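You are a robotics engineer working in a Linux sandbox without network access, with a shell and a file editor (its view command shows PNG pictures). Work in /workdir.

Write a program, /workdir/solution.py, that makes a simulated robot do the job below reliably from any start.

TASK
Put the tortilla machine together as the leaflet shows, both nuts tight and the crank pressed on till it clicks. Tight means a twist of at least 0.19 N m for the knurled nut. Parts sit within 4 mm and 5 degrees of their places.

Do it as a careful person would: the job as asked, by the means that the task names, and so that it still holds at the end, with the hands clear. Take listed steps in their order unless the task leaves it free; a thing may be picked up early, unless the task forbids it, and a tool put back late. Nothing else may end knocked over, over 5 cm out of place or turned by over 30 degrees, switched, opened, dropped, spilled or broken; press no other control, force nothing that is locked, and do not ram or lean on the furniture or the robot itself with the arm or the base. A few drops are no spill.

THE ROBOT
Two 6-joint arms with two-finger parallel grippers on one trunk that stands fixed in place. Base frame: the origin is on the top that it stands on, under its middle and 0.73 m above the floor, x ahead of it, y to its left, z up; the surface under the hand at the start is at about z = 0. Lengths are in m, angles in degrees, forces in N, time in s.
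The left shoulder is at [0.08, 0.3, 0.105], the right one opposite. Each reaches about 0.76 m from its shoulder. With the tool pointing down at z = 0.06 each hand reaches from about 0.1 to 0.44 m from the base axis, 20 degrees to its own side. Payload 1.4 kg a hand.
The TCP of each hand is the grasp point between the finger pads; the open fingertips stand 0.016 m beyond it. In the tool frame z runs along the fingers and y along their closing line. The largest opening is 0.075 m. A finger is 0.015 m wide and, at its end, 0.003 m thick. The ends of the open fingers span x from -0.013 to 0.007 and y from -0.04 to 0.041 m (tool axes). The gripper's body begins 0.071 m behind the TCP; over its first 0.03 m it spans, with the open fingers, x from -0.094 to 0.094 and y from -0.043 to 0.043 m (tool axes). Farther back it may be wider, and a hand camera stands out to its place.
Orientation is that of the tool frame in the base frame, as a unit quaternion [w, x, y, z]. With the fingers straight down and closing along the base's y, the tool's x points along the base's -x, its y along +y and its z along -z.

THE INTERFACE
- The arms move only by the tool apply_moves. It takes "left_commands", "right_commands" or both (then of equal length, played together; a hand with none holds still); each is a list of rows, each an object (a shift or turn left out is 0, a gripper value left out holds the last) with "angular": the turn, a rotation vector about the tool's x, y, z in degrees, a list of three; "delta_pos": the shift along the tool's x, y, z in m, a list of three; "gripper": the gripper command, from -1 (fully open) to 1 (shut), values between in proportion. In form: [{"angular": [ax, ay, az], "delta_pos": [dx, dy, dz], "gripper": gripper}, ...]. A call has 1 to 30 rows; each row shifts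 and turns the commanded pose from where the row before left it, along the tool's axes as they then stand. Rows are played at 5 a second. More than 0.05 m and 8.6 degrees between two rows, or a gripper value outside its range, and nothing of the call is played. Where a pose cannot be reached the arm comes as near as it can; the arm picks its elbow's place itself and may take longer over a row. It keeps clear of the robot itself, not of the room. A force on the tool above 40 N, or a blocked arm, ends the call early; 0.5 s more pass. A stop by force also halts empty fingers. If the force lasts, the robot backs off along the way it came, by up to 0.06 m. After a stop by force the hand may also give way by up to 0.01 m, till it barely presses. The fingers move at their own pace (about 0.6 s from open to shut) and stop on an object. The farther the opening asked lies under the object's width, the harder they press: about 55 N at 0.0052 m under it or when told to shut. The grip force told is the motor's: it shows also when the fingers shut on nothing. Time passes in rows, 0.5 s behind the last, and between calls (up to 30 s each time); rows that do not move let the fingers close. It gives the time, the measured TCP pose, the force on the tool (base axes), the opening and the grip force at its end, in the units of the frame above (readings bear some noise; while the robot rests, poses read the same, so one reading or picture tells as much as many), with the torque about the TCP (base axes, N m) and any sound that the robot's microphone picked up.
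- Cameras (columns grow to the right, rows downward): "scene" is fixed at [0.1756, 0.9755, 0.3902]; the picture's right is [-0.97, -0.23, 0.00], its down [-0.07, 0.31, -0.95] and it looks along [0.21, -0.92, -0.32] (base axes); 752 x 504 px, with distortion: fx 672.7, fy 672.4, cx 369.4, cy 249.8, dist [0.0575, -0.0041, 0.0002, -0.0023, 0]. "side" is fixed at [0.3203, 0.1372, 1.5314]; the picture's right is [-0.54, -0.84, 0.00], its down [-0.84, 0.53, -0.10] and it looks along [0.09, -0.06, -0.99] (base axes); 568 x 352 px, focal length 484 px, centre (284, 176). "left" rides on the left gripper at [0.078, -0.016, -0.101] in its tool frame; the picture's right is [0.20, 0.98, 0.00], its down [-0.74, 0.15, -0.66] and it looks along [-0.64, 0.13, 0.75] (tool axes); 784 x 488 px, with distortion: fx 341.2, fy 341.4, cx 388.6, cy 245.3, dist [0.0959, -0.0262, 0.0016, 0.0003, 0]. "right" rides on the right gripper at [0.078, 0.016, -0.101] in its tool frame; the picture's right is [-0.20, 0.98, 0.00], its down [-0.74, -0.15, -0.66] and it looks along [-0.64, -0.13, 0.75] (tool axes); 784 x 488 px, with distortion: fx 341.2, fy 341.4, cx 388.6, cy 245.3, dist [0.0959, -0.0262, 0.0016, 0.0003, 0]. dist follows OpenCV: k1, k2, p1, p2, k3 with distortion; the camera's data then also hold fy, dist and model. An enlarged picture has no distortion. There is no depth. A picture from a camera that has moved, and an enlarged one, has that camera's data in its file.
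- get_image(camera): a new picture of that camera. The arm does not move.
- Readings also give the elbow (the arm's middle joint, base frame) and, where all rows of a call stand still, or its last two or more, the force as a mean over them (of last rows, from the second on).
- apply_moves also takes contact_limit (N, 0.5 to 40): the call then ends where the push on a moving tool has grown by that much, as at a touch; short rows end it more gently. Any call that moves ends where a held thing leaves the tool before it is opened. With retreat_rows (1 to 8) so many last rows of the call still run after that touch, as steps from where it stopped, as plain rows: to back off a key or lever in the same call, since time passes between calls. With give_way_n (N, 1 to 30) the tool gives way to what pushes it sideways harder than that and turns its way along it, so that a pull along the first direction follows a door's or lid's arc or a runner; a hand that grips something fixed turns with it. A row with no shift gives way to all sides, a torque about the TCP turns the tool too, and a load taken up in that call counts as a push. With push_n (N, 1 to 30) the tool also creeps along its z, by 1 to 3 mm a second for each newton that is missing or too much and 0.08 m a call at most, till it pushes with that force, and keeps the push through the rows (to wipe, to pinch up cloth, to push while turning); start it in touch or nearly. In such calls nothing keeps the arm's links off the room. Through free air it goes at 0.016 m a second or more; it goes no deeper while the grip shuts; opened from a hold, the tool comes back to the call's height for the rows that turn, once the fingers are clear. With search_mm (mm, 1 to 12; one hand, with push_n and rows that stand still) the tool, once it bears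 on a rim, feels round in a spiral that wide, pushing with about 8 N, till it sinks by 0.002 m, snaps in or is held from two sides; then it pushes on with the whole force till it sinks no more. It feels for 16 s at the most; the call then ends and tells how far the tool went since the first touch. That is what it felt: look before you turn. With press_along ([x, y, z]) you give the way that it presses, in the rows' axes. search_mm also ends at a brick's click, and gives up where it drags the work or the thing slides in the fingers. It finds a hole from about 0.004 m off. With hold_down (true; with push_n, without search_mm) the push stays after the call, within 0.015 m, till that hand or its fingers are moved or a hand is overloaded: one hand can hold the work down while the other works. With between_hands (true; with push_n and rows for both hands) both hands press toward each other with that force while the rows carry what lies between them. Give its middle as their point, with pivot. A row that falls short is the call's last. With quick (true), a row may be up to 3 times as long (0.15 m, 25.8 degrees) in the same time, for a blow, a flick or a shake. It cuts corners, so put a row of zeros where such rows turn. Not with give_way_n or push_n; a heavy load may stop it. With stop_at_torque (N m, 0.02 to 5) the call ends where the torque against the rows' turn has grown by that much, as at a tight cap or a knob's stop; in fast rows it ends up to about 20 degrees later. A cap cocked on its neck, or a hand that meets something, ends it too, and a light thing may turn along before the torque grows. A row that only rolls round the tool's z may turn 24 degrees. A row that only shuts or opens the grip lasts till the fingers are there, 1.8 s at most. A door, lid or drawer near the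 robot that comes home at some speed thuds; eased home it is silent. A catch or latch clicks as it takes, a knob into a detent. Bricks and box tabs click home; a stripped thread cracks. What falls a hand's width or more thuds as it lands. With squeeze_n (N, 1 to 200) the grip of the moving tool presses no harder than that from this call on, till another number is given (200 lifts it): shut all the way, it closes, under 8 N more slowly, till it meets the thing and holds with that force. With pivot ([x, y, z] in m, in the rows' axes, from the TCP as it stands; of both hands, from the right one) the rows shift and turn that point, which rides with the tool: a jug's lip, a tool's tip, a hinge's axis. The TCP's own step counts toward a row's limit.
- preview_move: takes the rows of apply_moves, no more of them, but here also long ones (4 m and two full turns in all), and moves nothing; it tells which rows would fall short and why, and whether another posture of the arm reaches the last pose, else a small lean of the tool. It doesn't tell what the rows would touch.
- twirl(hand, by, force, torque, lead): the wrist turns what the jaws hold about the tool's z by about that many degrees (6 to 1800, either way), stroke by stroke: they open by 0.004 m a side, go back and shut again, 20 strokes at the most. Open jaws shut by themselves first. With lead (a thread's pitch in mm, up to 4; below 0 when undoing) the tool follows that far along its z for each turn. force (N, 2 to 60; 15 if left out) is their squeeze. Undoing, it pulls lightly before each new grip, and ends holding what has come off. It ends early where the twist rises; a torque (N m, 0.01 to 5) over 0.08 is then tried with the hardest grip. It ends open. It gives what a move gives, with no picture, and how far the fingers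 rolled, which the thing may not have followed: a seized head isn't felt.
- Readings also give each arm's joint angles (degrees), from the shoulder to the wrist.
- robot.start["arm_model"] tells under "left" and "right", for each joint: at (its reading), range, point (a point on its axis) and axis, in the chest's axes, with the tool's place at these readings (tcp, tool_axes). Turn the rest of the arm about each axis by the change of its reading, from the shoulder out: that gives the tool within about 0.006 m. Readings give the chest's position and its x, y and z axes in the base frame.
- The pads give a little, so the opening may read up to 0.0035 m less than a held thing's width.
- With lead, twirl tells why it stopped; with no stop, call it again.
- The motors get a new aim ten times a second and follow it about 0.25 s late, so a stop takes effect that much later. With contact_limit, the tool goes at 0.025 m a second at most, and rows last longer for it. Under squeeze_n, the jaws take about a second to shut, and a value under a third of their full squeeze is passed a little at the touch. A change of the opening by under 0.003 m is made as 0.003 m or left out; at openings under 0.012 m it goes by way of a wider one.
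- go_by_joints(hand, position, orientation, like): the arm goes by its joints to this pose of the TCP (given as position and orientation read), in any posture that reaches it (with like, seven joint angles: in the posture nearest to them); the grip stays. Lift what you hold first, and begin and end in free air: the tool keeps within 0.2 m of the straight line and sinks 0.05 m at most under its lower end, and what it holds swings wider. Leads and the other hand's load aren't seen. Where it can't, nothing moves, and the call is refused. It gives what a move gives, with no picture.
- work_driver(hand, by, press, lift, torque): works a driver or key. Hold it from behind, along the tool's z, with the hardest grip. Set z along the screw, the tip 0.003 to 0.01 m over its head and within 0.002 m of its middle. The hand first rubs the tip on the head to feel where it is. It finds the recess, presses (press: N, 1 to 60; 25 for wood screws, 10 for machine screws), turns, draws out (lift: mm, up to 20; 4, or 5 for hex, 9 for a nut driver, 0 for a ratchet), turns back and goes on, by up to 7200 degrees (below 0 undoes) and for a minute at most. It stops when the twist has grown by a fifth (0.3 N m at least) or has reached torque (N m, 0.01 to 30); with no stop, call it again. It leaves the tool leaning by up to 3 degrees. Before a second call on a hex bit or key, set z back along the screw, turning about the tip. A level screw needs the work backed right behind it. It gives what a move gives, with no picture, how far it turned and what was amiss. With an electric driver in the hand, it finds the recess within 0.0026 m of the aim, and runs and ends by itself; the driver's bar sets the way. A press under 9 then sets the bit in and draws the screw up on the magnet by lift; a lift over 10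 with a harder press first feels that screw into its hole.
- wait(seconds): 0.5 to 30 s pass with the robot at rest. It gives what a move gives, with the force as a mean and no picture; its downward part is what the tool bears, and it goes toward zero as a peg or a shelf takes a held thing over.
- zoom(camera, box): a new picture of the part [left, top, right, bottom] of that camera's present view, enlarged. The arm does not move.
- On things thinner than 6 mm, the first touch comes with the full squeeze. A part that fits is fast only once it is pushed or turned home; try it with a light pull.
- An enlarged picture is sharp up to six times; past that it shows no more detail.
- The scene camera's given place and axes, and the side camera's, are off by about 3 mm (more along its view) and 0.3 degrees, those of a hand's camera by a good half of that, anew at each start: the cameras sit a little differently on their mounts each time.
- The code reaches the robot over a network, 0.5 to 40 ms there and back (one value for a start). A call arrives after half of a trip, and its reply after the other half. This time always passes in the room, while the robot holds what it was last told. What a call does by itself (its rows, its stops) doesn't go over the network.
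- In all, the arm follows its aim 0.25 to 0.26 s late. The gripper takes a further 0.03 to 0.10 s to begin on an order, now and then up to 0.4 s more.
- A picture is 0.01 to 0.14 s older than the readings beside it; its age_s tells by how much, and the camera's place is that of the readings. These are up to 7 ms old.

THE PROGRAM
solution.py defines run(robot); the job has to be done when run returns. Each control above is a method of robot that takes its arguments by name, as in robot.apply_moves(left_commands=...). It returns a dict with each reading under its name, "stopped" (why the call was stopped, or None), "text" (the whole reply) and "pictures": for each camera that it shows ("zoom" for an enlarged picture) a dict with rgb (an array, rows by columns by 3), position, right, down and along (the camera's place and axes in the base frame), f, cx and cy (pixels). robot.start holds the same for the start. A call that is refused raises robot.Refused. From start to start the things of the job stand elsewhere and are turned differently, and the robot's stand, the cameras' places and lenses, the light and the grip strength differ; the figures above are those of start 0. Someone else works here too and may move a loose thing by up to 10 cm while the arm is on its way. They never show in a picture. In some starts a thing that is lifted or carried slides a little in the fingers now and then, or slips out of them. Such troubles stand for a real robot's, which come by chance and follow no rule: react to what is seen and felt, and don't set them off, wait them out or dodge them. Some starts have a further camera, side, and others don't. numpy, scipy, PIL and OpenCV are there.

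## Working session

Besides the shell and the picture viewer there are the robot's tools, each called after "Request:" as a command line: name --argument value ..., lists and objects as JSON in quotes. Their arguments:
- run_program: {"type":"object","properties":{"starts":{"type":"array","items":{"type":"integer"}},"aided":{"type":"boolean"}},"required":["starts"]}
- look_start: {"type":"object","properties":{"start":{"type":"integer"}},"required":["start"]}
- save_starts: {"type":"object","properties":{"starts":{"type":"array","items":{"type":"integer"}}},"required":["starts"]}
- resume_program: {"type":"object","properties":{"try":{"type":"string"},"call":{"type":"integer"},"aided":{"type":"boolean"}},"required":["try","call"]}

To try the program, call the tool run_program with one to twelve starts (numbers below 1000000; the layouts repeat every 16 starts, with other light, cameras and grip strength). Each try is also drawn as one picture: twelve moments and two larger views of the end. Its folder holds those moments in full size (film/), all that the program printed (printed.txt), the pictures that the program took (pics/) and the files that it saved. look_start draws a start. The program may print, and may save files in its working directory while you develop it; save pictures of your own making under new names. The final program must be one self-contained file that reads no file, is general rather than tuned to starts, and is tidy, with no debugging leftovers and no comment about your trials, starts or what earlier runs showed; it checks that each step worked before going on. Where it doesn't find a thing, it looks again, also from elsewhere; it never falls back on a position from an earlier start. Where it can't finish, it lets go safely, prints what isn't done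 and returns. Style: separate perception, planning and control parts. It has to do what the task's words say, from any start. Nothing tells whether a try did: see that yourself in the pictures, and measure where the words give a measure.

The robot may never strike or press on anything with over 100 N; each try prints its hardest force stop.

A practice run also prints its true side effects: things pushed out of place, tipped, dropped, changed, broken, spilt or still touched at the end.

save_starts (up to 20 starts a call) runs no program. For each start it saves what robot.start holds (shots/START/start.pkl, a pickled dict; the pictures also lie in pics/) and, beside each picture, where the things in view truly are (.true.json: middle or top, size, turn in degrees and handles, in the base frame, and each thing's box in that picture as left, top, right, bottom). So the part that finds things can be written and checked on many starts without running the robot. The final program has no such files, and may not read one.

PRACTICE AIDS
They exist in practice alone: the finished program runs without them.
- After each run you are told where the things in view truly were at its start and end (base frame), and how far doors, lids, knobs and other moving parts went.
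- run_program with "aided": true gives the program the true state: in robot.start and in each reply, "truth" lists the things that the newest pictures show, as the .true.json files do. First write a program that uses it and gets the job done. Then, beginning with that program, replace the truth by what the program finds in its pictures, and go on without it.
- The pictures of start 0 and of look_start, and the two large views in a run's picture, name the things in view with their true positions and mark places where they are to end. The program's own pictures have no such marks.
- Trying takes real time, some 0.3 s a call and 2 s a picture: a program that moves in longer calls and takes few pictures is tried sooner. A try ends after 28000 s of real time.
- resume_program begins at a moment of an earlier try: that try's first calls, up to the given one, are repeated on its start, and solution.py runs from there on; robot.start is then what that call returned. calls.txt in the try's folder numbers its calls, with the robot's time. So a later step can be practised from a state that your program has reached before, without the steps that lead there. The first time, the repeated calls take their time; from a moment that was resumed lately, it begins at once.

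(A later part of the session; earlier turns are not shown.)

```bash
cd /workdir && cat src/g_plan.py
```

```text
# =============================================================================
# Planning: clearance and paths
# =============================================================================

JOINT_LEVERS = np.array([5.5, 5.5, 5.5, 4.5, 4.0, 4.0]) * MM
AMPLE = 12 * MM
CAMERA = np.array([78, 0, -101]) * MM


def stride(a, b):
    """About how far the hand travels between two sets of joint angles."""
    return np.linalg.norm((a - b) * JOINT_LEVERS, axis=-1)


def skin(shape, edge_count, spot_count):
    return np.vstack([points[::max(1, len(points) // count)]
                      for points, count in ((shape.points, edge_count), (shape.spots, spot_count))])


FINGERS = skin(Shape(gripper_shape(0.02).solids[1:4]), 130, 50) + [0, 0.01, 0]
CARRIAGE = skin(Shape([box((-94, 10), (-23, 0), (-71, -49))]), 36, 1)
PALM = skin(Shape([box((-94, 10), (-43, 43), (-78, -49)), box((-95, -15), (-29, 29), (-166, -78)),
                   box((72, 98), (-31, 31), (-124, -95)), box((-15, 72), (-14, 14), (-135, -108))]), 260, 160)
WRIST_PARTS = skin(Shape([box((-30, 74), (-35, 35), (-35, 38)), turned(2, [(-30, 30), (96, 30)], centre=(74, 0))]), 70, 110)
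FOREARM_END = skin(Shape([box((150, 245), (-32, 32), (28, 92))]), 30, 20)

TRUNK = Shape([turned(2, [(0, 60), (50, 60), (108, 44)], sides=12),
               tapered([((-22, 22), (-22, 22), 108), ((-190, -146), (-22, 22), 450)])], spacing=0.1)
ARM_FOOT = Shape([turned(2, [(0, 62), (160, 62)], sides=12)], spacing=0.1)
RACK_ROOM = [Shape([Solid((solid.corners[:, None] / MM + 10 * np.vstack([np.eye(3), -np.eye(3)])).reshape(-1, 3))], spacing=0.1)
             for solid in RACK.shape.solids if solid.corners[:, 0].min() < -0.25]


def hand_points(opening):
    """Points on the gripper in the tool's axes, and the extra room that each is given."""
    jaw = np.vstack([FINGERS, CARRIAGE]) - [0, opening / 2, 0]
    margins = np.r_[np.zeros(len(FINGERS)), np.full(len(CARRIAGE), 3 * MM)]
    return np.vstack([jaw, jaw * [1, -1, 1], PALM]), np.r_[margins, margins, np.full(len(PALM), 3 * MM)]


def overreach(points):
    """How far points stand out toward the back of the table, where the leaflet leans."""
    return np.max(points[:, 0] - 0.51 - 0.3 * points[:, 2])


class Space:
    """Tells how much room a hand, and what it holds, has among the known things."""

    def __init__(self, world, hand, load=None, without=(), alone=False):
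        self.tool = world.tools[hand]
        self.load = np.zeros((0, 3)) if load is None else carry(load.place, skin(load.kind.shape, 300, 100))
        things = [(thing.kind.shape, thing.pose) for thing in world.things if thing is not load and thing not in without]
        things += [(gripper_at(75), tool.pose) for tool in world.tools.values() if tool is not self.tool and not alone]
        things += [(TRUNK, np.eye(4))] + [(ARM_FOOT, shift(*arm_base(name)[:2])) for name in HANDS]
        things += [(shape, world.rack) for shape in RACK_ROOM if world.rack is not None]
        self.things = [(shape, inverse(place), carry(place, shape.centre)) for shape, place in things]

    def points(self, q, opening):
        frames = arm_frames(self.tool.hand, self.tool.true_joints(q))
        points, margins = hand_points(opening)
        points = np.vstack([carry(frames[-1] @ self.tool.place, np.vstack([points, self.load])),
                            carry(frames[2], WRIST_PARTS), carry(frames[1], FOREARM_END)]) + self.tool.offset
        return points, np.r_[margins, np.zeros(len(self.load)), np.full(len(WRIST_PARTS) + len(FOREARM_END), 3 * MM)]

    def room(self, q, opening, enough=-1.0):
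        """The least clearance, up to AMPLE; the search ends once it is under enough."""
        points, margins = self.points(q, opening)
        least = min(AMPLE, np.min(points[:, 2] - margins))
        low, high = points.min(axis=0), points.max(axis=0)
        for shape, back, middle in self.things:
            if least < enough:
                break
            if np.linalg.norm(middle - np.clip(middle, low, high)) < shape.radius + AMPLE:
                local = carry(back, points)
                near = np.all(np.abs(local - shape.centre) < shape.half_size + least + 5 * MM, axis=1)
                if near.any():
                    least = min(least, np.min(-shape.depth(local[near]) - margins[near]))
        return least

    def overreach(self, q):
        return overreach(self.points(q, 0.04)[0])

    def waypoints(self, start, goal):
        """Postures above the ends, and then at random ever wider about the way."""
        ends = self.tool.pose_at(start), self.tool.pose_at(goal)
        yield from self.tool.joints_at(np.array([shift(z=rise) @ end for rise in (0.04, 0.09) for end in ends]))
        for size in np.linspace(0.4, 2.5, 500):
            share = np.clip(DICE.uniform(-0.3, 1.3), 0, 1)
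            yield start + share * (goal - start) + size * DICE.normal((0, -9, -3, -3, 0, 0), (9, 10, 12, 12, 7, 14))

    def path(self, start, goal, opening):
        """Joint angles to pass through from start to goal: two trees grow from the ends until they meet."""
        ends = [(q, self.room(q, opening) - MM) for q in (start, goal)]
        farthest = max(self.overreach(start), self.overreach(goal), 0) + 12 * MM

        def free(q):
            need = min(AMPLE - MM, *(room + 0.2 * stride(q, end) for end, room in ends))
            return self.room(q, opening, need) >= need and self.overreach(q) < farthest

        def steps(a, b):
            return np.linspace(a, b, 2 + int(stride(a, b) / (7 * MM)))[1:]

        def grow(tree, target):
            route = min(tree, key=lambda route: stride(route[-1], target))
            way = steps(route[-1], target)
            reached = len(list(itertools.takewhile(free, way)))
            if reached == len(way) or reached > 2:
                tree.append(route + [target if reached == len(way) else way[reached * 3 // 4]])
            return reached == len(way)

        def shortened(route):
            points = [q for a, b in zip(route, route[1:]) for q in np.linspace(a, b, 3, False)] + route[-1:]
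            kept = [0]
            while kept[-1] < len(points) - 1:
                kept.append(next((k for k in range(len(points) - 1, kept[-1] + 1, -1)
                                  if all(map(free, DICE.permutation(steps(points[kept[-1]], points[k]))))), kept[-1] + 1))
            return [points[k] for k in kept]

        trees = [[start]], [[goal]]
        if all(map(free, DICE.permutation(steps(start, goal)))):
            return [goal]
        for count, target in enumerate(self.waypoints(start, goal)):
            near, far = trees[count % 2], trees[1 - count % 2]
            size = len(near)
            if slack(target) > 3:
                grow(near, target)
            if len(near) > size and grow(far, near[-1][-1]):
                return shortened(shortened(trees[1][-1] + trees[0][-1][-2::-1])[::-1])[1:]
        raise Trouble(f"no free way for the {self.tool.hand} hand")


def blindness(world, hand, q, point):
    """How poorly a point is seen from those joint angles."""
    ray = carry(inverse(world.tools[hand].pose_at(q) @ world.cameras[hand].place), point)
    return np.linalg.norm(ray) + 0.4 * np.linalg.norm(unit(ray) - unit([0, -0.3, 1]))


def visibility(world, hand, q, thing):
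    """How much of a thing's edges a hand's camera would see from those joint angles, and how large."""
    tools = {name: tool.pose_at(q if name == hand else tool.q) for name, tool in world.tools.items()}
    camera = tools[hand] @ world.cameras[hand].place
    points = carry(thing.pose, skin(thing.kind.shape, 80, 1))
    rays = carry(inverse(camera), points)
    shown = np.all(np.abs(rays[:, :2]) < rays[:, 2:] * [0.95, 0.6], axis=1)
    covers = [(gripper_at(0 if name == hand else 30), place) for name, place in tools.items()]
    for shape, place in covers + [(other.kind.shape, other.pose) for other in world.things if other is not thing]:
        back = inverse(place)
        shown[shown] = ~shape.hides(carry(back, camera[:3, 3]), carry(back, points[shown]))
    return np.sum(1 / np.linalg.norm(rays[shown], axis=1))


def choose_lookout(world, hand, thing):
    """Joint angles from which an idle hand sees a thing well and keeps to its side of the other arm, or None."""
    side, busy, space = side_of(hand), world.tools[other_hand(hand)], Space(world, hand)
    border = np.max(side * Space(world, busy.hand, world.load(busy.hand)).points(busy.q, busy.opening)[0][:, 1])
    postures = [np.r_[yaw, reach, swing, roll] for yaw, reach, swing, roll in itertools.product(
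        range(-20, 61, 10), ((-19, 110, 85), (-8, 92, 83), (8, 81, 84), (-2, 95, 68)), (75, 90, 105), range(-60, 61, 30))]
    scores = [visibility(world, hand, q, thing) for q in postures]
    for score, q in sorted(zip(scores, postures), key=first, reverse=True):
        if (score > 0 and np.min(side * space.points(q, 0.0)[0][:, 1]) > border + 25 * MM
                and space.overreach(q) < 0 and space.room(q, 0.0, AMPLE) >= AMPLE):
            return q
    return None


# =============================================================================
# Planning: grips
# =============================================================================

class Grip:
    """The tool's pose in a part's axes, and the part's width there."""

    def __init__(self, place, width, cost):
        self.place, self.width, self.cost = place, width, cost


def pinches(point, across, width, depth, cost=0.0):
    """Grips from all sides on a point (mm), closing along a direction, the tips that far past the point."""
    across = unit(across)
    aside = unit(np.cross(across, EY if abs(across[1]) < 0.9 else EX))
    for sign, angle in itertools.product(SIDES, range(0, 360, 10)):
        axes = np.c_[aside, sign * across, np.cross(aside, sign * across)]
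        yield Grip(pose(np.array(point) * MM, axes) @ turn(y=angle) @ at(2, 0, depth - 15.5), width * MM, cost)


def round_pinches(point, axis, width, depth, cost=0.0):
    for angle in range(0, 180, 12):
        yield from pinches(point, turn(*angle * np.eye(3)[axis])[:3, 0], width, depth, cost)


def past_the_end(grips, x):
    """Of the grips near one end of a plate, those whose camera looks past that end and down along it."""
    for grip in grips:
        camera = carry(grip.place, CAMERA) / MM
        if camera[0] * np.sign(x) > 95 and camera[2] > 150:
            yield grip


def clear_of_part(kind, grip, opening, room):
    points, margins = hand_points(opening)
    points = carry(grip.place, points)
    near = np.all(np.abs(points - kind.shape.centre) < kind.shape.half_size + 4 * MM, axis=1)
    return np.min(-kind.shape.depth(points[near]) - margins[near], initial=1) > room


@functools.lru_cache(maxsize=None)
def grips_of(kind):
    sets = {
        "roller": lambda: [round_pinches((0, 5, 0), 1, 46, 11), round_pinches((0, 5, 0), 1, 46, 6, 0.6)],
        "bearing bar": lambda: [pinches((x, 0, 22.8), EY, 18, depth, abs(x) / 20 + (8 - depth) / 5)
                                for x in (0, -14, 14, -36, 36) for depth in (8, 5)],
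        "nut": lambda: [round_pinches((0, 0, 10), 2, 24.8, 5)],
        "gear guard": lambda: [past_the_end(pinches((x, -4, 96.8), EY, 12, depth, (11 - depth) / 8), x)
                               for x in (-36, 36) for depth in (11, 7)],
        "hopper": lambda: [pinches((0, side * 49.55, 44), EY, 3, 9, 0.3) for side in SIDES]
        + [pinches((side * 35.4, y, 44), EX, 3, 9, abs(y) / 30) for side in SIDES for y in (0, -18, 18)],
        "lid": lambda: [round_pinches((0, 0, 29.5), 2, 25.4, 8)],
        "slide": lambda: [pinches((-59, 0, 21), EY, 38.4, 7), pinches((-59, 0, 22), EX, 5.8, 9)],
        "crank": lambda: [pinches((x, -22.8, 0), EY, 4.8, 5.5, (x - 21.5) / 5) for x in (21.5, 24)],
    }
    return [grip for grip in itertools.chain(*sets["roller" if kind in (WHITE, BLUE) else kind.name]())
            if clear_of_part(kind, grip, grip.width + 4 * MM, 0.8 * MM)]


def pokes(kind, point, direction):
    """Poses of the shut fingers, in a part's axes, whose tips push on a point (mm)."""
    aside = unit(np.cross(direction, EZ if abs(direction[2]) < 0.9 else EX))
    straight = pose(rotation=np.c_[aside, np.cross(direction, aside), direction])
    tips, grips = hand_points(0.0)[0], []
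    for slant, bearing, roll in itertools.product((20, 35, 47, 58, 68), range(0, 360, 20), range(0, 360, 30)):
        place = straight @ turn(z=bearing) @ turn(y=slant) @ turn(z=roll - bearing)
        points = carry(place, tips)
        foremost = points[(points @ direction > np.max(points[tips[:, 2] > 0] @ direction) - MM) & (tips[:, 2] > 0)]
        grip = Grip(pose(np.array(point) * MM - foremost.mean(axis=0)) @ place, 0.0, (slant / 45) ** 2)
        if clear_of_part(kind, grip, 0.0, -1.2 * MM):
            grips.append(grip)
    return grips


class Seat:
    """Where a part goes in the machine's axes, and how it gets there.

    It comes in against way_out, halts for a look at each of the stops, and is let go within the early range.
    The variants are the poses that count as the same, each with its cost. The seat lies where
    the parts in the bearing seats have come to lie; a part is driven on from it to its home.
    """

    def __init__(self, name, kind, place, stops, way_out=EZ, early=(0, 0), variants=None, home=(0, 0, 0), bearers=(),
                 play=2.0, aim=1.0, snaps=False):
        self.name, self.kind, self.place, self.bearers, self.snaps = name, kind, place, bearers, snaps
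        self.play, self.aim = play * MM, aim * MM
        self.stops, self.way_out, self.early = np.array(stops) * MM, np.array(way_out, float), np.array(early) * MM
        self.variants = variants or [(same, 0.0) for same in kind.same]
        self.home, self.part, self.done, self.tries = at(*home) @ place, None, False, 0

    def lie(self):
        """The pose of the part that is in this seat; of those that look the same, the one most like its home."""
        return nearest_twin(self.kind, self.part.place, self.home)

    def offset(self):
        """The level shift and turn by which the bearing parts together lie off their homes."""
        if not self.bearers or not all(seat.part for seat in self.bearers):
            return np.eye(4)
        return level_fit(np.vstack([carry(seat.home, seat.kind.shape.corners) for seat in self.bearers]),
                         np.vstack([carry(seat.lie(), seat.kind.shape.corners) for seat in self.bearers]))

    def pose(self, frame, variant, height=0.0):
        return frame.pose @ self.offset() @ pose(self.way_out * height) @ self.place @ variant

    def only(self, place, like, way_out):
        """A seat at that place, for the part that is already here, turned the way it is."""
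        return Seat(self.name, self.kind, place, (10,), way_out, variants=[(inverse(place) @ like, 0.0)], bearers=self.bearers)


def leaned(tool, poses, pivot, most):
    """The poses, tipped outward about a point by as little as brings them into reach."""
    axis, out = unit(np.cross(pivot - arm_base(tool.hand), EZ)), poses.copy()
    for angle in np.linspace(most, 0, 5):
        tipped = pose(pivot) @ turn(*angle * axis) @ pose(-pivot) @ poses
        good = slack(tool.joints_at(tipped)) > 3
        out[good] = tipped[good]
    return out


def posture_costs(tool, poses):
    """Joint angles for tool poses, and a cost for nearness to the joints' limits and for leaning."""
    q = tool.joints_at(poses)
    margin = slack(q)
    lean = np.degrees(np.arccos(np.clip(-poses[..., 2, 2], -1, 1)))
    camera_height = (poses @ [0.097, 0, -0.095, 1])[..., 2]
    cost = (lean / 45) ** 2 + 2 * ramp(margin, 14, 2) ** 2 + 2 * ramp(q[..., 2], 45, 15) ** 2
    return q, np.where((margin > 2) & (camera_height > 12 * MM) & (lean < 85), cost, np.inf)


def flatness(poses):
    """A cost for tool poses from which the camera looks straight down, and so shows heights and tilts poorly."""
    return 1.5 * ramp(np.degrees(np.arccos(np.clip(poses[..., 2, :3] @ unit(CAMERA), -1, 1))), 28, 10)


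def crowding(room, least=0.7 * MM):
    return np.inf if room < least else 3 * ramp(room, 7 * MM, 0) ** 2 + 3 * ramp(room, 2.5 * MM, 0)


class Grasp:
    """A hand and a grip with which a part can be taken and brought to a seat."""

    NEAR, BACK, LIFT, SPARE = 16 * MM, 45 * MM, 28 * MM, 14 * MM

    def __init__(self, hand, grip, variant, release, cost):
        self.hand, self.grip, self.variant, self.release, self.cost = hand, grip, variant, release, cost
        self.failures = 0

    @property
    def opening(self):
        return self.grip.width and self.grip.width + self.SPARE

    def held_at(self, opening):
        """Whether fingers that are told to shut, and stand that far apart, still hold the part."""
        return opening > max(self.grip.width - 5 * MM, 0.3 * self.grip.width)

    def poses(self, tool, thing):
        return taking_poses(tool, thing.pose, self.grip.place[None])[0]

    def in_part_axes(self, cov):
        """A covariance given about the tool's axes, in those of the part held."""
        return adjoint(self.grip.place) @ cov @ adjoint(self.grip.place).T


def taking_poses(tool, part, places):
    """For each grip, the tool's poses on the part, near it, back from it for a look, and with the part lifted."""
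    tools, origin = part @ places, part[:3, 3]
    return np.stack([tools, leaned(tool, tools @ shift(z=-Grasp.NEAR), origin, 4),
                     leaned(tool, tools @ shift(z=-Grasp.BACK), tools[0, :3, 3], 16),
                     leaned(tool, shift(z=Grasp.LIFT) @ tools, origin + Grasp.LIFT * EZ, 8)], axis=1)


def taking_cost(space, grip, joints):
    cost = 0.0
    for q in joints:
        cost = max(cost, crowding(space.room(q, grip.width and grip.width + Grasp.SPARE, 0)))
        if cost == np.inf:
            return cost
    return cost + ramp(max(space.overreach(q) for q in joints[[0, 3]]), 0, 0.1) * 6


def leaving_cost(space, seat, grip, tool):
    """The cost of letting go at the seat, and how far short of it that has to be."""
    best, hover = (np.inf, 0.0), space.tool.joints_at(pose(seat.way_out * seat.stops[0]) @ tool)
    if space.room(hover, grip.width, 3 * MM) < 3 * MM:
        return best
    for release in np.arange(seat.early[0], seat.early[1] + 0.1 * MM, 1.5 * MM):
        there = pose(seat.way_out * release) @ tool
        poses = np.array([there, pose(seat.way_out * 8 * MM) @ there, there @ shift(z=-10 * MM), there @ shift(z=-25 * MM)])
        cost = 0.0
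        for q in space.tool.joints_at(poses):
            cost = max(cost, crowding(space.room(q, grip.width + 4 * MM, 0)) if slack(q) > 0 else np.inf)
            if cost == np.inf:
                break
        best = min(best, (cost + (release - seat.early[0]) / (4 * MM), release))
        if cost < 0.4:
            break
    return best


def choose_grasp(world, thing, seat, grips=None, shunned=()):
    """The cheapest way to take a thing where it lies and bring it to a seat, or None."""
    grips, frame = grips or grips_of(thing.kind), world.all(FRAME)[0]
    places, own = np.array([grip.place for grip in grips]), np.array([grip.cost for grip in grips])
    options, spaces, taking = [], {}, {}
    for hand, tool in world.tools.items():
        spaces[hand] = Space(world, hand, without=[thing], alone=True)
        taking[hand], costs = posture_costs(tool, taking_poses(tool, thing.pose, places))
        costs = own + np.maximum(costs[:, 0], 0.5 * costs.max(axis=1)) + [3 * ((hand, grip) in shunned) for grip in grips]
        usable = np.flatnonzero(np.isfinite(costs))
        for variant, extra in seat.variants:
            goals = np.array([seat.pose(frame, variant, height) for height in (0, seat.stops[0])])
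            goals = goals @ places[usable, None]
            totals = costs[usable] + extra + posture_costs(tool, goals)[1].max(axis=1) + flatness(goals[:, 0])
            options += [(total, hand, k, variant) for total, k in zip(totals, usable) if np.isfinite(total)]
    best, taken, tests = Grasp(None, None, None, 0.0, np.inf), {}, 0
    for total, hand, k, variant in sorted(options, key=first):
        if total > best.cost or tests > (500 if best.hand else 2500):
            break
        if (hand, k) not in taken:
            taken[hand, k] = taking_cost(spaces[hand], grips[k], taking[hand][k])
            tests += 1
        total += taken[hand, k]
        if total < best.cost:
            extra, release = leaving_cost(spaces[hand], seat, grips[k], seat.pose(frame, variant) @ grips[k].place)
            tests += 1
            if total + extra < best.cost:
                best = Grasp(hand, grips[k], variant, release, total + extra)
    return best if best.hand else None


def choose_put(world, thing, seat, grasp):
    """The cheapest way to leave a thing that is already held at a seat, or None."""
    frame, tool, hold = world.all(FRAME)[0], world.tools[grasp.hand], inverse(thing.place)
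    space, options = Space(world, grasp.hand, without=[thing], alone=True), []
    for variant, extra in seat.variants:
        goals = np.array([seat.pose(frame, variant, height) for height in (0, seat.stops[0])]) @ hold
        cost = extra + posture_costs(tool, goals)[1].max()
        if np.isfinite(cost):
            extra, release = leaving_cost(space, seat, grasp.grip, goals[0])
            options.append(Grasp(grasp.hand, grasp.grip, variant, release, cost + extra))
    return min((option for option in options if np.isfinite(option.cost)), key=lambda option: option.cost, default=None)


def widest_arc(space, nut, grip):
    """The turns of a nut's pose (degrees, clockwise) over the widest arc that a hand can follow in that grip."""
    angles = np.arange(180, -180, -6)
    joints = space.tool.joints_at(np.array([nut @ turn(z=angle) @ grip.place for angle in angles]))
    good = np.array([slack(q) > 5 and space.room(q, grip.width + 6 * MM, 0) > 0.5 * MM for q in joints])
    runs = [list(run) for fine, run in itertools.groupby(range(2 * len(angles)), lambda k: good[k % len(angles)]) if fine]
    return 180 - 6 * np.array(max(runs, key=len, default=[])[:29])


def choose_stroke(world, nut):
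    """The hand, the grip and the arc for turning a nut that stands on its stud."""
    options = []
    for hand, lean in itertools.product(HANDS, (14, 22, 30)):
        grip = Grip(at(z=12.3) @ turn(y=180 - lean) @ at(2.8, 0, -10.5), 24.8 * MM, lean / 3)
        arc = widest_arc(Space(world, hand, without=[nut], alone=True), upright(nut.pose, nut.pose[2, 3]), grip)
        options.append((grip.cost - 6 * len(arc), hand, grip, arc))
    return min(options, key=first)[1:]


def lay_by(world, thing, stand=None):
    """A seat where a part can be set down: its empty stand, or the bare table, best as it will lie in the machine."""
    frame, kind, spots = world.all(FRAME)[0], thing.kind, []
    if stand is not None and stand.parent is None:
        return Seat(stand.kind.name, kind, inverse(frame.pose) @ stand.pose, (42, 29), early=(4.5, 6), play=4)
    others = [(other.kind.shape, inverse(other.pose)) for other in world.things if other is not thing]
    for x, y in itertools.product(np.arange(0.15, 0.47, 0.03), np.arange(-0.2, 0.21, 0.05)):
        for yaw in range(-180, 180, 30):
            place = shift(x, y) @ turn(z=yaw) @ kind.rests[0]
            points = carry(place, skin(kind.shape, 40, 20)) * [1, 1, 0] + [0, 0, 4 * MM]
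            if all(shape.depth(carry(back, points)).max() < -18 * MM for shape, back in others):
                askew = min(gap(turn(z=yaw), same)[1] for same in kind.same) if kind is not NUT else 0
                spots.append((inverse(frame.pose) @ place, askew / 20 + 8 * abs(x - 0.18)))
    return Seat("free spot", kind, np.eye(4), (24, 12), variants=sorted(spots, key=lambda spot: spot[1])[:90], play=10, aim=10)


def spins(axis, angles, cost):
    return [(turn(*angle * np.eye(3)[axis]), cost(angle)) for angle in angles]


def leaflet():
    """The seats in the leaflet's order; nuts, slide and crank are first set down short of their homes."""
    rolled = spins(1, range(-180, 180, 15), lambda angle: min(abs(angle) / 6, 5))
    turned_nut = spins(2, range(0, 360, 15), lambda angle: 0.0)
    swung = spins(1, range(-30, 211, 15), lambda angle: abs(angle - 90) / 90)
    white = Seat("white roller", WHITE, at(SLOT_X, 0, AXLE_Z), (58, 31), variants=rolled)
    blue = Seat("blue roller", BLUE, at(-SLOT_X, 0, AXLE_Z), (58, 31), early=(0, 7.5), variants=rolled)
    bars = [Seat("bearing bar", BAR, at(0, side * WALL_Y, WALL_TOP - 18.9), (34, 22.5), early=(0, 4.5))
            for side in SIDES]
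    nuts = [Seat("nut", NUT, at(0, side * WALL_Y, BAR_TOP + 6.4), (17, 7), variants=turned_nut, home=-6.4 * EZ)
            for side in SIDES]
    guard = Seat("gear guard", GUARD, at(0, 95, 11.8), (52, 41.5), early=(12, 18), play=3)
    hopper = Seat("hopper", HOPPER, at(0, 0, BAR_TOP - 8), (26, 11.5), bearers=bars)
    lid = Seat("lid", LID, at(0, 0, BAR_TOP + 36.2), (22, 11), bearers=[hopper])
    slide = Seat("slide", SLIDE, at(-50, 0, 11.8), (80, 68), way_out=(-1, 0, 0.12), early=(0, 12),
                 home=46.2 * EX, play=3.5)
    crank = Seat("crank", CRANK, at(SLOT_X, -88, AXLE_Z), (30, 17), way_out=-EY, variants=swung, home=2 * EY,
                 bearers=[white], play=3.5, aim=0.6, snaps=True)
    return [white, blue, *bars, *nuts, guard, hopper, lid, slide, crank]
```

```bash
cd /workdir && cat src/h_control.py && sed -n 1,330p src/i_job.py
```

```text
# =============================================================================
# Control: moving the hands and taking pictures
# =============================================================================

class Trouble(Exception):
    """A step went wrong; it may be tried again."""


class Hands:
    """Sends rows to the robot and keeps the world up to date with its readings."""

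    FRICTION = np.array([0.25, 0.28, 0.18, 0.22, 0.28, 0.28])
    DITHER, FULL_OPENING = 0.5, 0.075

    def __init__(self, robot, world):
        self.robot, self.world, self.reply, self.clicks = robot, world, robot.start, 0
        self.aim = {hand: read_pose(robot.start, hand) for hand in HANDS}
        self.wish = {hand: world.tools[hand].q for hand in HANDS}
        self.lead = {hand: np.zeros(6) for hand in HANDS}
        self.burden = {hand: (np.zeros(3), np.zeros(3)) for hand in HANDS}

    def call(self, control, **arguments):
        try:
            self.reply = getattr(self.robot, control)(**arguments)
        except self.robot.Refused as refusal:
            raise Trouble(f"the robot refused a move ({refusal})") from refusal
        self.world.follow_reply(self.reply)
        self.clicks += any(sound in str(self.reply.get("heard")) for sound in ("snap", "click"))
        return self.reply

    def bear(self, hand, point=np.zeros(3), force=np.zeros(3)):
        """From the next rows on, the soft joints brace themselves against a force on a point of the tool."""
        self.burden[hand] = point, force

    def command(self, hand):
        """The pose to be commanded so that the arm comes to the joint angles wished."""
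        q = self.wish[hand]
        return forward(hand, q + self.lead[hand] - yielding(hand, q, *self.burden[hand]))

    def resume_from_reading(self, hand, share):
        """Shifts the belief about the commanded pose toward where the arm has come to rest."""
        self.wish[hand] = self.world.tools[hand].q
        self.aim[hand] = blend(self.aim[hand], self.command(hand), share)

    def rows(self, hand, joints, lead=True, quick=False):
        """Rows through those joint angles, each joint led by as much as its friction holds it back."""
        if slack(np.array(joints)).min() < -2:
            raise Trouble("a pose is out of reach")
        rows = []
        for q in joints:
            self.lead[hand] = lead * np.clip(self.lead[hand] + 2 * (q - self.wish[hand]), -self.FRICTION, self.FRICTION)
            self.wish[hand] = q
            start, goal = self.aim[hand], self.command(hand)
            length, angle = gap(start, goal)
            for share in np.linspace(0, 1, 2 + int(max(length / 0.045, angle / (24 if quick else 8))))[1:]:
                step = to_twist(inverse(self.aim[hand]) @ blend(start, goal, share))
                self.aim[hand] = self.aim[hand] @ from_twist(step)
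                rows.append({"delta_pos": step[:3].tolist(), "angular": np.degrees(step[3:]).tolist()})
        return rows

    def finger_row(self, opening):
        return {"gripper": float(np.clip(1 - 2 * opening / self.FULL_OPENING, -1, 1))}

    def send(self, hand, rows, **options):
        """Plays rows; tells whether the torque stop that was asked for ended them."""
        for first in range(0, len(rows), 30):
            stopped = self.call("apply_moves", **{hand + "_commands": rows[first:first + 30]}, **options)["stopped"]
            if stopped:
                self.lead[hand], self.wish[hand] = np.zeros(6), self.world.tools[hand].q
                self.aim[hand] = forward(hand, self.wish[hand])
                if "stop_at_torque" in options and "torque" in str(stopped):
                    return True
                raise Trouble(f"the {hand} hand was stopped ({stopped})")
        return False

    def play(self, hand, joints, opening=None, pressing=False, lead=True):
        """Moves through joint angles; unless it presses on something, an error that is left is made up for later."""
        rows = self.rows(hand, joints, lead)
        if opening is not None:
            rows[0].update(self.finger_row(opening))
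        self.send(hand, rows)
        if not pressing:
            astray = gap(forward(hand, self.wish[hand]), forward(hand, self.world.tools[hand].q))[0]
            self.resume_from_reading(hand, 0.4 if astray < 2 * MM else 0.9)

    def travel(self, hand, path, opening=None, pace=34 * MM):
        """Follows a path of joint angles, starting and ending gently."""
        joints = []
        for a, b in zip([self.wish[hand], *path], path):
            count = int(stride(a, b) / pace) + 3
            shares = np.cumsum(np.minimum(np.minimum(np.arange(count) + 1, count - np.arange(count)), 3))
            joints += [a + share / shares[-1] * (b - a) for share in shares]
        self.play(hand, joints, opening)

    def glide(self, hand, goal, pace=8 * MM, **options):
        """Moves the tool along a straight line to a true pose."""
        tool = self.world.tools[hand]
        start = tool.pose_at(self.wish[hand])
        length, angle = gap(start, goal)
        shares = np.linspace(0, 1, 2 + int(max(length, angle * 2 * MM) / pace))[1:]
        self.play(hand, tool.joints_at(np.array([blend(start, goal, share) for share in shares])), **options)

    def settle(self, hand, goal, within=0.5 * MM, tries=3):
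        """Brings the tool to a true pose exactly; a fading dither frees the joints of their friction."""
        tool = self.world.tools[hand]
        if gap(tool.pose, goal)[0] > 5 * MM:
            self.glide(hand, goal)
        for _ in range(tries):
            length, angle = gap(tool.pose, goal)
            if length < within and angle < 0.4:
                break
            dither = self.DITHER * np.linspace(1, 0, 7) * (-1) ** np.arange(7)
            self.play(hand, tool.joints_at(goal) + dither[:, None] * [1, 1, -1, 1, 1, 1], lead=False)

    def relax(self, hand):
        """Takes back the part of the command that only presses."""
        self.play(hand, [self.world.tools[hand].q] * 2, lead=False)

    def set_fingers(self, hand, opening):
        """Opens or shuts the fingers and returns the opening that they come to."""
        self.send(hand, [self.finger_row(opening), {}])
        return self.reply[hand + "_opening"]

    def picture(self, hand):
        picture = self.robot.get_image(camera=hand)["pictures"][hand]
        self.world.follow_picture(hand, picture)
        return picture


# =============================================================================
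# Control: handling single parts
# =============================================================================

class Lost(Trouble):
    """A part is not where it was believed to be."""

    def __init__(self, thing):
        super().__init__(f"the {thing.kind.name} is not where it was")
        self.thing = thing


class Jammed(Trouble):
    """A part does not go into its seat."""


class Worker:
    """Looks for parts, takes them and sets them into seats."""

    PARK = np.array([-30, -8, 92, 83, 90, 0.0])
    OUTLOOKS = np.array([[50, -19, 110, 85, 90, 0], [60, -8, 92, 83, 90, 0], [38, 6, 83, 84, 90, 0],
                         [20, -8, 92, 83, 90, 0], [5, 5, 84, 84, 90, 0], [-28, 6, 83, 84, 90, 0],
                         [-25, -19, 110, 85, 90, 0], [-25, -8, 92, 83, 90, 0]], float)
    ASIDE = np.array([9, 0, 0, 0, 8, 25.0])
    LEVEL = {"left": np.array([50, -30, 85, 68, 90, 0.0]), "right": np.array([12, -30, 85, 68, 90, 0.0])}
    MOVED, NUDGED = spread(7, 7, 2, 1, 1, 7), spread(2.5, 2.5, 0.1, 0.05, 0.05, 1)
    SLID, UNSURE = spread(5, 0.5, 5, 2, 8, 2), spread(3, 3, 5, 3, 3, 3)

    def __init__(self, robot):
        self.world = World(robot.start)
        self.sight = Sight(self.world, robot.start)
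        self.hands = Hands(robot, self.world)
        self.shunned, self.grasp, self.last_seen = set(), None, np.array([0.3, 0.0, 0.0])

    @property
    def frame(self):
        return self.world.all(FRAME)[0]

    # --- moving and looking ---

    def move(self, hand, q, opening=None):
        """Brings a hand to joint angles by a free way."""
        space, widest = Space(self.world, hand, self.world.load(hand)), max(opening or 0, self.world.tools[hand].opening)
        self.hands.travel(hand, space.path(self.hands.wish[hand], q, widest), opening)

    def go(self, hand, q, opening=None):
        """Parks the other hand, and moves this one."""
        if stride(self.hands.wish[other_hand(hand)], self.PARK) > 40 * MM:
            self.move(other_hand(hand), self.PARK)
        self.move(hand, q, opening)

    def look(self, hand, thing=None, slack=None):
        """Takes a picture; tells whether it shows the thing where it is believed to be, or within the slack."""
        view = self.sight.view(hand, self.hands.picture(hand))
        found = self.sight.track_all(hand, view, thing, slack)
        return found is not None and found.taken

    def spot(self, hand, thing, slack):
        """Looks at a thing near a hand, if need be from the other side; tells whether it was seen."""
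        if self.look(hand, thing, slack):
            return True
        other = other_hand(hand)
        before = self.hands.wish[other]
        seen = self.post_lookout(other, thing) and self.look(other, thing, slack)
        self.move(other, before)
        return seen

    def confirm(self, hand, thing, slack):
        if not self.spot(hand, thing, slack):
            raise Lost(thing)

    def outlook(self, hand, thing):
        """Brings a hand to the outlook from which it sees a thing best."""
        middle = carry(thing.pose, thing.kind.shape.centre)
        self.go(hand, min(self.OUTLOOKS, key=lambda q: blindness(self.world, hand, q, middle)), 0.0)

    def look_again(self, thing):
        """Looks at a thing from afar on either side; tells whether it was seen."""
        self.world.loosen(thing, self.UNSURE)
        seen = False
        for hand in HANDS:
            self.outlook(hand, thing)
            seen |= self.look(hand, thing)
        return seen

    def shot(self, hand, q):
        self.go(hand, q, 0.0)
        picture = self.hands.picture(hand)
        self.sight.calibrate(hand, picture)
        view = self.sight.view(hand, picture)
        self.sight.track_all(hand, view)
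        return Shot(self.sight, hand, view)

    def survey(self):
        """Looks over the whole table and finds the frame and the parts."""
        for hand, tool in self.world.tools.items():
            self.hands.travel(hand, [np.r_[tool.q[0], -2, 88, 82, 90, 0], self.PARK], 0.0)
        shots = [[self.shot(hand, q) for q in (self.LEVEL[hand], *self.OUTLOOKS)] for hand in HANDS]
        self.sight.discover_missing([shot for series in shots for shot in series[1:]])
        if not self.world.all(FRAME):
            self.sight.discover_missing([self.shot(hand, q + self.ASIDE) for hand in HANDS for q in self.OUTLOOKS])
        if not self.world.all(FRAME):
            raise Trouble("the frame is not to be seen")
        self.sight.discover_rack([series[0] for series in shots])
        if self.world.rack is None:
            self.sight.discover_rack([self.shot(hand, self.LEVEL[hand] - [18, 4, 0, 0, 0, 0]) for hand in HANDS])
        if self.sight.missing():
            self.search(self.frame.pose[:3, 3], [(16, 1.0)])

    def search(self, near, rounds=((3, 0.16), (4, 0.3), (9, 1.0))):
        """Looks for what is missing from new places; each round has so many pictures and reaches that far about a point."""
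        views = [(hand, q + DICE.uniform(-1, 1, 6) * self.ASIDE) for hand in HANDS for q in self.OUTLOOKS]
        views, shots = iter(sorted(views, key=lambda view: blindness(self.world, *view, near * [1, 1, 0]))), []
        for count, reach in rounds:
            for hand, q in sorted(itertools.islice(views, count), key=lambda view: (view[0], view[1][0])):
                if Space(self.world, hand, alone=True).room(q, 0.0) > 10 * MM:
                    shots.append(self.shot(hand, q))
            self.sight.discover_missing(shots, [np.clip([c - reach, c + reach], *ends) for c, ends in zip(near, TABLE)])
            if not self.sight.missing():
                return

    # --- taking ---

    def approach(self, thing, seat, grips=None):
        """Brings a hand near a thing and makes sure where it lies; returns the grasp."""
        for _ in range(4):
            grasp = choose_grasp(self.world, thing, seat, grips, self.shunned)
            if grasp is None:
                return None
            tool, planned = self.world.tools[grasp.hand], self.world.between(self.frame, thing)[0]
            self.go(grasp.hand, tool.joints_at(grasp.poses(tool, thing)[2]), grasp.opening)
            if not self.look(grasp.hand, thing, self.MOVED):
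                raise Lost(thing)
            length, angle = gap(planned, self.world.between(self.frame, thing)[0])
            if length < 4 * MM and angle < 6:
                break
        self.hands.glide(grasp.hand, grasp.poses(tool, thing)[1])
        if not self.look(grasp.hand, thing, self.MOVED):
            raise Lost(thing)
        return grasp

    def take(self, thing, grasp):
        """Grips a thing from near by and lifts it."""
        world, hands, hand = self.world, self.hands, grasp.hand
        tool = world.tools[hand]
        hands.settle(hand, grasp.poses(tool, thing)[1], MM, 1)
        hands.glide(hand, grasp.poses(tool, thing)[0], 4 * MM)
        hands.settle(hand, grasp.poses(tool, thing)[0], MM, 1)
        if self.sight.stand(thing.kind) is not None:
            world.attach(self.sight.stand(thing.kind), None)
        lifted = grasp.poses(tool, thing)[3]
        opening = hands.set_fingers(hand, 0.0)
        if not grasp.held_at(opening) or opening > grasp.grip.width + 2 * MM:
            self.let_go(hand, thing, grasp.grip)
            raise Lost(thing)
        off = to_twist(inverse(tool.pose) @ thing.pose @ grasp.grip.place) * [1, 0, 1, 0, 1, 0]
        world.reset(thing, from_twist(off) @ inverse(grasp.grip.place),
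                    grasp.in_part_axes(spread(0.8, 0.3, 0.8, 1.2, 1.2, 1.2)), tool)
        world.loosen(tool, Tool.REST)
        hands.bear(hand, carry(thing.place, thing.kind.shape.centre), -thing.kind.weight * EZ)
        for other in world.things:
            if other.parent is None and other is not self.frame and gap(other.pose, tool.pose)[0] < 0.3:
                world.loosen(other, in_level_axes(other.pose, self.NUDGED))
        hands.glide(hand, lifted, 5 * MM)
        self.check_hold(thing, grasp)

    def check_hold(self, thing, grasp):
        """Looks how the thing now sits in the fingers."""
        self.world.loosen(thing, grasp.in_part_axes(spread(0.3, 0.05, 0.3, 0.2, 0.4, 0.2)))
        if not grasp.held_at(self.world.tools[grasp.hand].opening):
            raise Lost(thing)
        self.spot(grasp.hand, thing, grasp.in_part_axes(self.SLID))

    # --- setting down ---

    def goal(self, thing, seat, grasp, height):
        """The tool's pose at which the thing held is that far from its seat."""
        return seat.pose(self.frame, grasp.variant, height) @ inverse(thing.place)

    def post_lookout(self, hand, thing):
        """Brings the idle hand to where its camera sees a thing from the other side; tells whether it could."""
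        q = choose_lookout(self.world, hand, thing)
        if q is not None:
            self.move(hand, q, 0.0)
        return q is not None

    def line_up(self, thing, seat, grasp, watched):
        """Brings the thing held before its seat, looking and correcting until it is in line."""
        for _ in range(3):
            self.hands.settle(grasp.hand, self.goal(thing, seat, grasp, seat.stops[-1]), 0.8 * MM, 2)
            self.check_hold(thing, grasp)
            if watched:
                self.world.loosen(self.world.tools[grasp.hand], Tool.REST / 2)
                self.look(other_hand(grasp.hand), thing)
            wanted = seat.pose(self.frame, grasp.variant, seat.stops[-1])
            aside = np.linalg.norm(np.cross((thing.pose - wanted)[:3, 3], self.frame.pose[:3, :3] @ seat.way_out))
            if mismatch(thing.kind, thing.pose, wanted) < seat.play and aside < seat.aim:
                break

    def lower(self, thing, seat, grasp, start, end):
        """Moves the thing held toward its seat; returns the height at which it came to rest."""
        tool, way = self.world.tools[grasp.hand], self.frame.pose[:3, :3] @ seat.way_out
        count = int(np.ceil((start - end) / (5 * MM)))
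        for height in np.linspace(start, end, count + 1)[1:]:
            goal = self.goal(thing, seat, grasp, height)
            self.hands.glide(grasp.hand, goal, 2.5 * MM, pressing=True)
            lag = (tool.pose[:3, 3] - goal[:3, 3]) @ way
            if lag > 2.8 * MM:
                break
        return height + lag

    def wiggle(self, thing, seat, grasp, height):
        """Presses lightly and circles until the thing sinks; tells whether it did."""
        tool, way = self.world.tools[grasp.hand], self.frame.pose[:3, :3] @ unit(seat.way_out)
        first_axis = unit(np.cross(way, [1, 0.3, 0.2]))
        pressed = self.goal(thing, seat, grasp, height - 4 * MM)
        for radius in np.array([1.5, 2.7, 4, 5.5]) * MM:
            turns = [turn(*angle * way)[:3, :3] for angle in range(0, 361, 36)]
            ring = [pose(radius * axes @ first_axis) @ pressed for axes in turns]
            self.hands.play(grasp.hand, tool.joints_at(np.array(ring + [pressed])), pressing=True)
            if (tool.pose[:3, 3] - pressed[:3, 3]) @ way < 2 * MM:
                return True
        return False

    def insert(self, thing, seat, grasp):
        """Brings the thing held from before its seat into it."""
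        watched = not self.sight.saw_machine and self.post_lookout(other_hand(grasp.hand), thing)
        for _ in range(4):
            self.line_up(thing, seat, grasp, watched)
            height = self.lower(thing, seat, grasp, seat.stops[-1], grasp.release - MM)
            for _ in range(3):
                if height < grasp.release + seat.play or not self.wiggle(thing, seat, grasp, height):
                    break
                height = self.lower(thing, seat, grasp, height - 2 * MM, grasp.release - MM)
            self.hands.relax(grasp.hand)
            self.check_hold(thing, grasp)
            if mismatch(thing.kind, thing.pose, seat.pose(self.frame, grasp.variant, grasp.release)) < seat.play + 1.5 * MM:
                return
            self.hands.glide(grasp.hand, self.goal(thing, seat, grasp, seat.stops[-1]), 4 * MM)
            watched = watched or self.post_lookout(other_hand(grasp.hand), thing)
        raise Jammed(f"the {seat.name} does not go in")

    def press(self, thing, seat, grasp):
        """Presses the thing held into its seat, ever harder, until it clicks."""
        hands, hand, clicks = self.hands, grasp.hand, self.hands.clicks
        way = self.frame.pose[:3, :3] @ seat.way_out
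        q = self.world.tools[hand].joints_at(self.goal(thing, seat, grasp, -2 * MM))

        def press_with(force):
            hands.bear(hand, thing.place[:3, 3], force * way - thing.kind.weight * EZ)
            hands.play(hand, [q] * 2, pressing=True, lead=False)

        with contextlib.suppress(Trouble):
            for hardest in range(2, 30, 2):
                press_with(hardest)
                if hands.clicks > clicks:
                    break
            for force in range(hardest - 6, 0, -6):
                press_with(force)
        hands.bear(hand, carry(thing.place, thing.kind.shape.centre), -thing.kind.weight * EZ)
        hands.relax(hand)
        if hands.clicks == clicks:
            raise Trouble(f"the {seat.name} does not click")

    def let_go(self, hand, thing, grip):
        """Opens the fingers as far as there is room, and draws the hand back."""
        tool, space = self.world.tools[hand], Space(self.world, hand, without=[thing])
        openings = [grip.width + spare * MM for spare in (11, 8, 6)]
        opening = next((wide for wide in openings if space.room(tool.q, wide) > 1.5 * MM), grip.width + 4 * MM)
        self.hands.bear(hand)
        self.hands.play(hand, [self.hands.wish[hand]] * 4, opening, pressing=True)
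        self.world.loosen(tool, Tool.REST)
        self.withdraw(hand)

    def withdraw(self, hand):
        tool = self.world.tools[hand]
        back = np.array([tool.pose @ shift(z=-step * MM) for step in (6, 12, 18, 25, 32)])
        self.hands.play(hand, tool.joints_at(leaned(tool, back, tool.pose[:3, 3], 12)))

    def bring(self, thing, seat):
        """Takes a thing and leaves it in a seat; tells whether there was a way to do so."""
        grasp = self.approach(thing, seat)
        if grasp is not None:
            self.grasp = grasp
            self.take(thing, grasp)
            self.leave(thing, seat, grasp)
        return grasp is not None

    def leave(self, thing, seat, grasp):
        """Leaves the thing held in a seat, where it drops the last bit or, on a shaft, swings down."""
        self.go(grasp.hand, self.world.tools[grasp.hand].joints_at(self.goal(thing, seat, grasp, seat.stops[0])))
        self.check_hold(thing, grasp)
        try:
            self.insert(thing, seat, grasp)
            if seat.snaps:
                self.press(thing, seat, grasp)
        except Trouble:
            self.hands.glide(grasp.hand, self.goal(thing, seat, grasp, seat.stops[0]), 4 * MM)
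            raise
        self.world.attach(thing, self.frame)
        self.world.loosen(thing, spread(1, 1, 1, 1.5, 1.5, 1.5))
        self.let_go(grasp.hand, thing, grasp.grip)
        if seat.snaps:
            thing.place = pose(thing.place[:3, 3]) @ turn(y=90)
            self.look(grasp.hand, thing, spread(1, 2, 1, 1, 15, 1))
        else:
            thing.place = shift(z=(seat.place @ grasp.variant - thing.place)[2, 3]) @ thing.place
            self.confirm(grasp.hand, thing, spread(2, 2, 3, 3, 3, 3))


class Strokes:
    """Turns a nut on its stud, down (sense 1) or up (-1), along the widest arc that a hand has room for."""

    PITCH, TIGHT = 1.0 * MM, 0.27

    def __init__(self, hands, nut, sense):
        self.hand, self.grip, arc = choose_stroke(hands.world, nut)
        if len(arc) < 6:
            raise Trouble("there is no room to turn the nut")
        self.hands, self.nut, self.sense, self.arc = hands, nut, sense, arc[::2 * sense]
        self.tool, self.opening = hands.world.tools[self.hand], self.grip.width + 7 * MM

    def poses(self, angles, rise=0.0):
        middle = upright(self.nut.pose, self.nut.pose[2, 3] + rise)
        return np.array([middle @ turn(z=angle) @ self.grip.place for angle in angles])

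    def above(self, share=0.0):
        """Joint angles from which the hand goes down onto the nut, that share of the way along the arc."""
```

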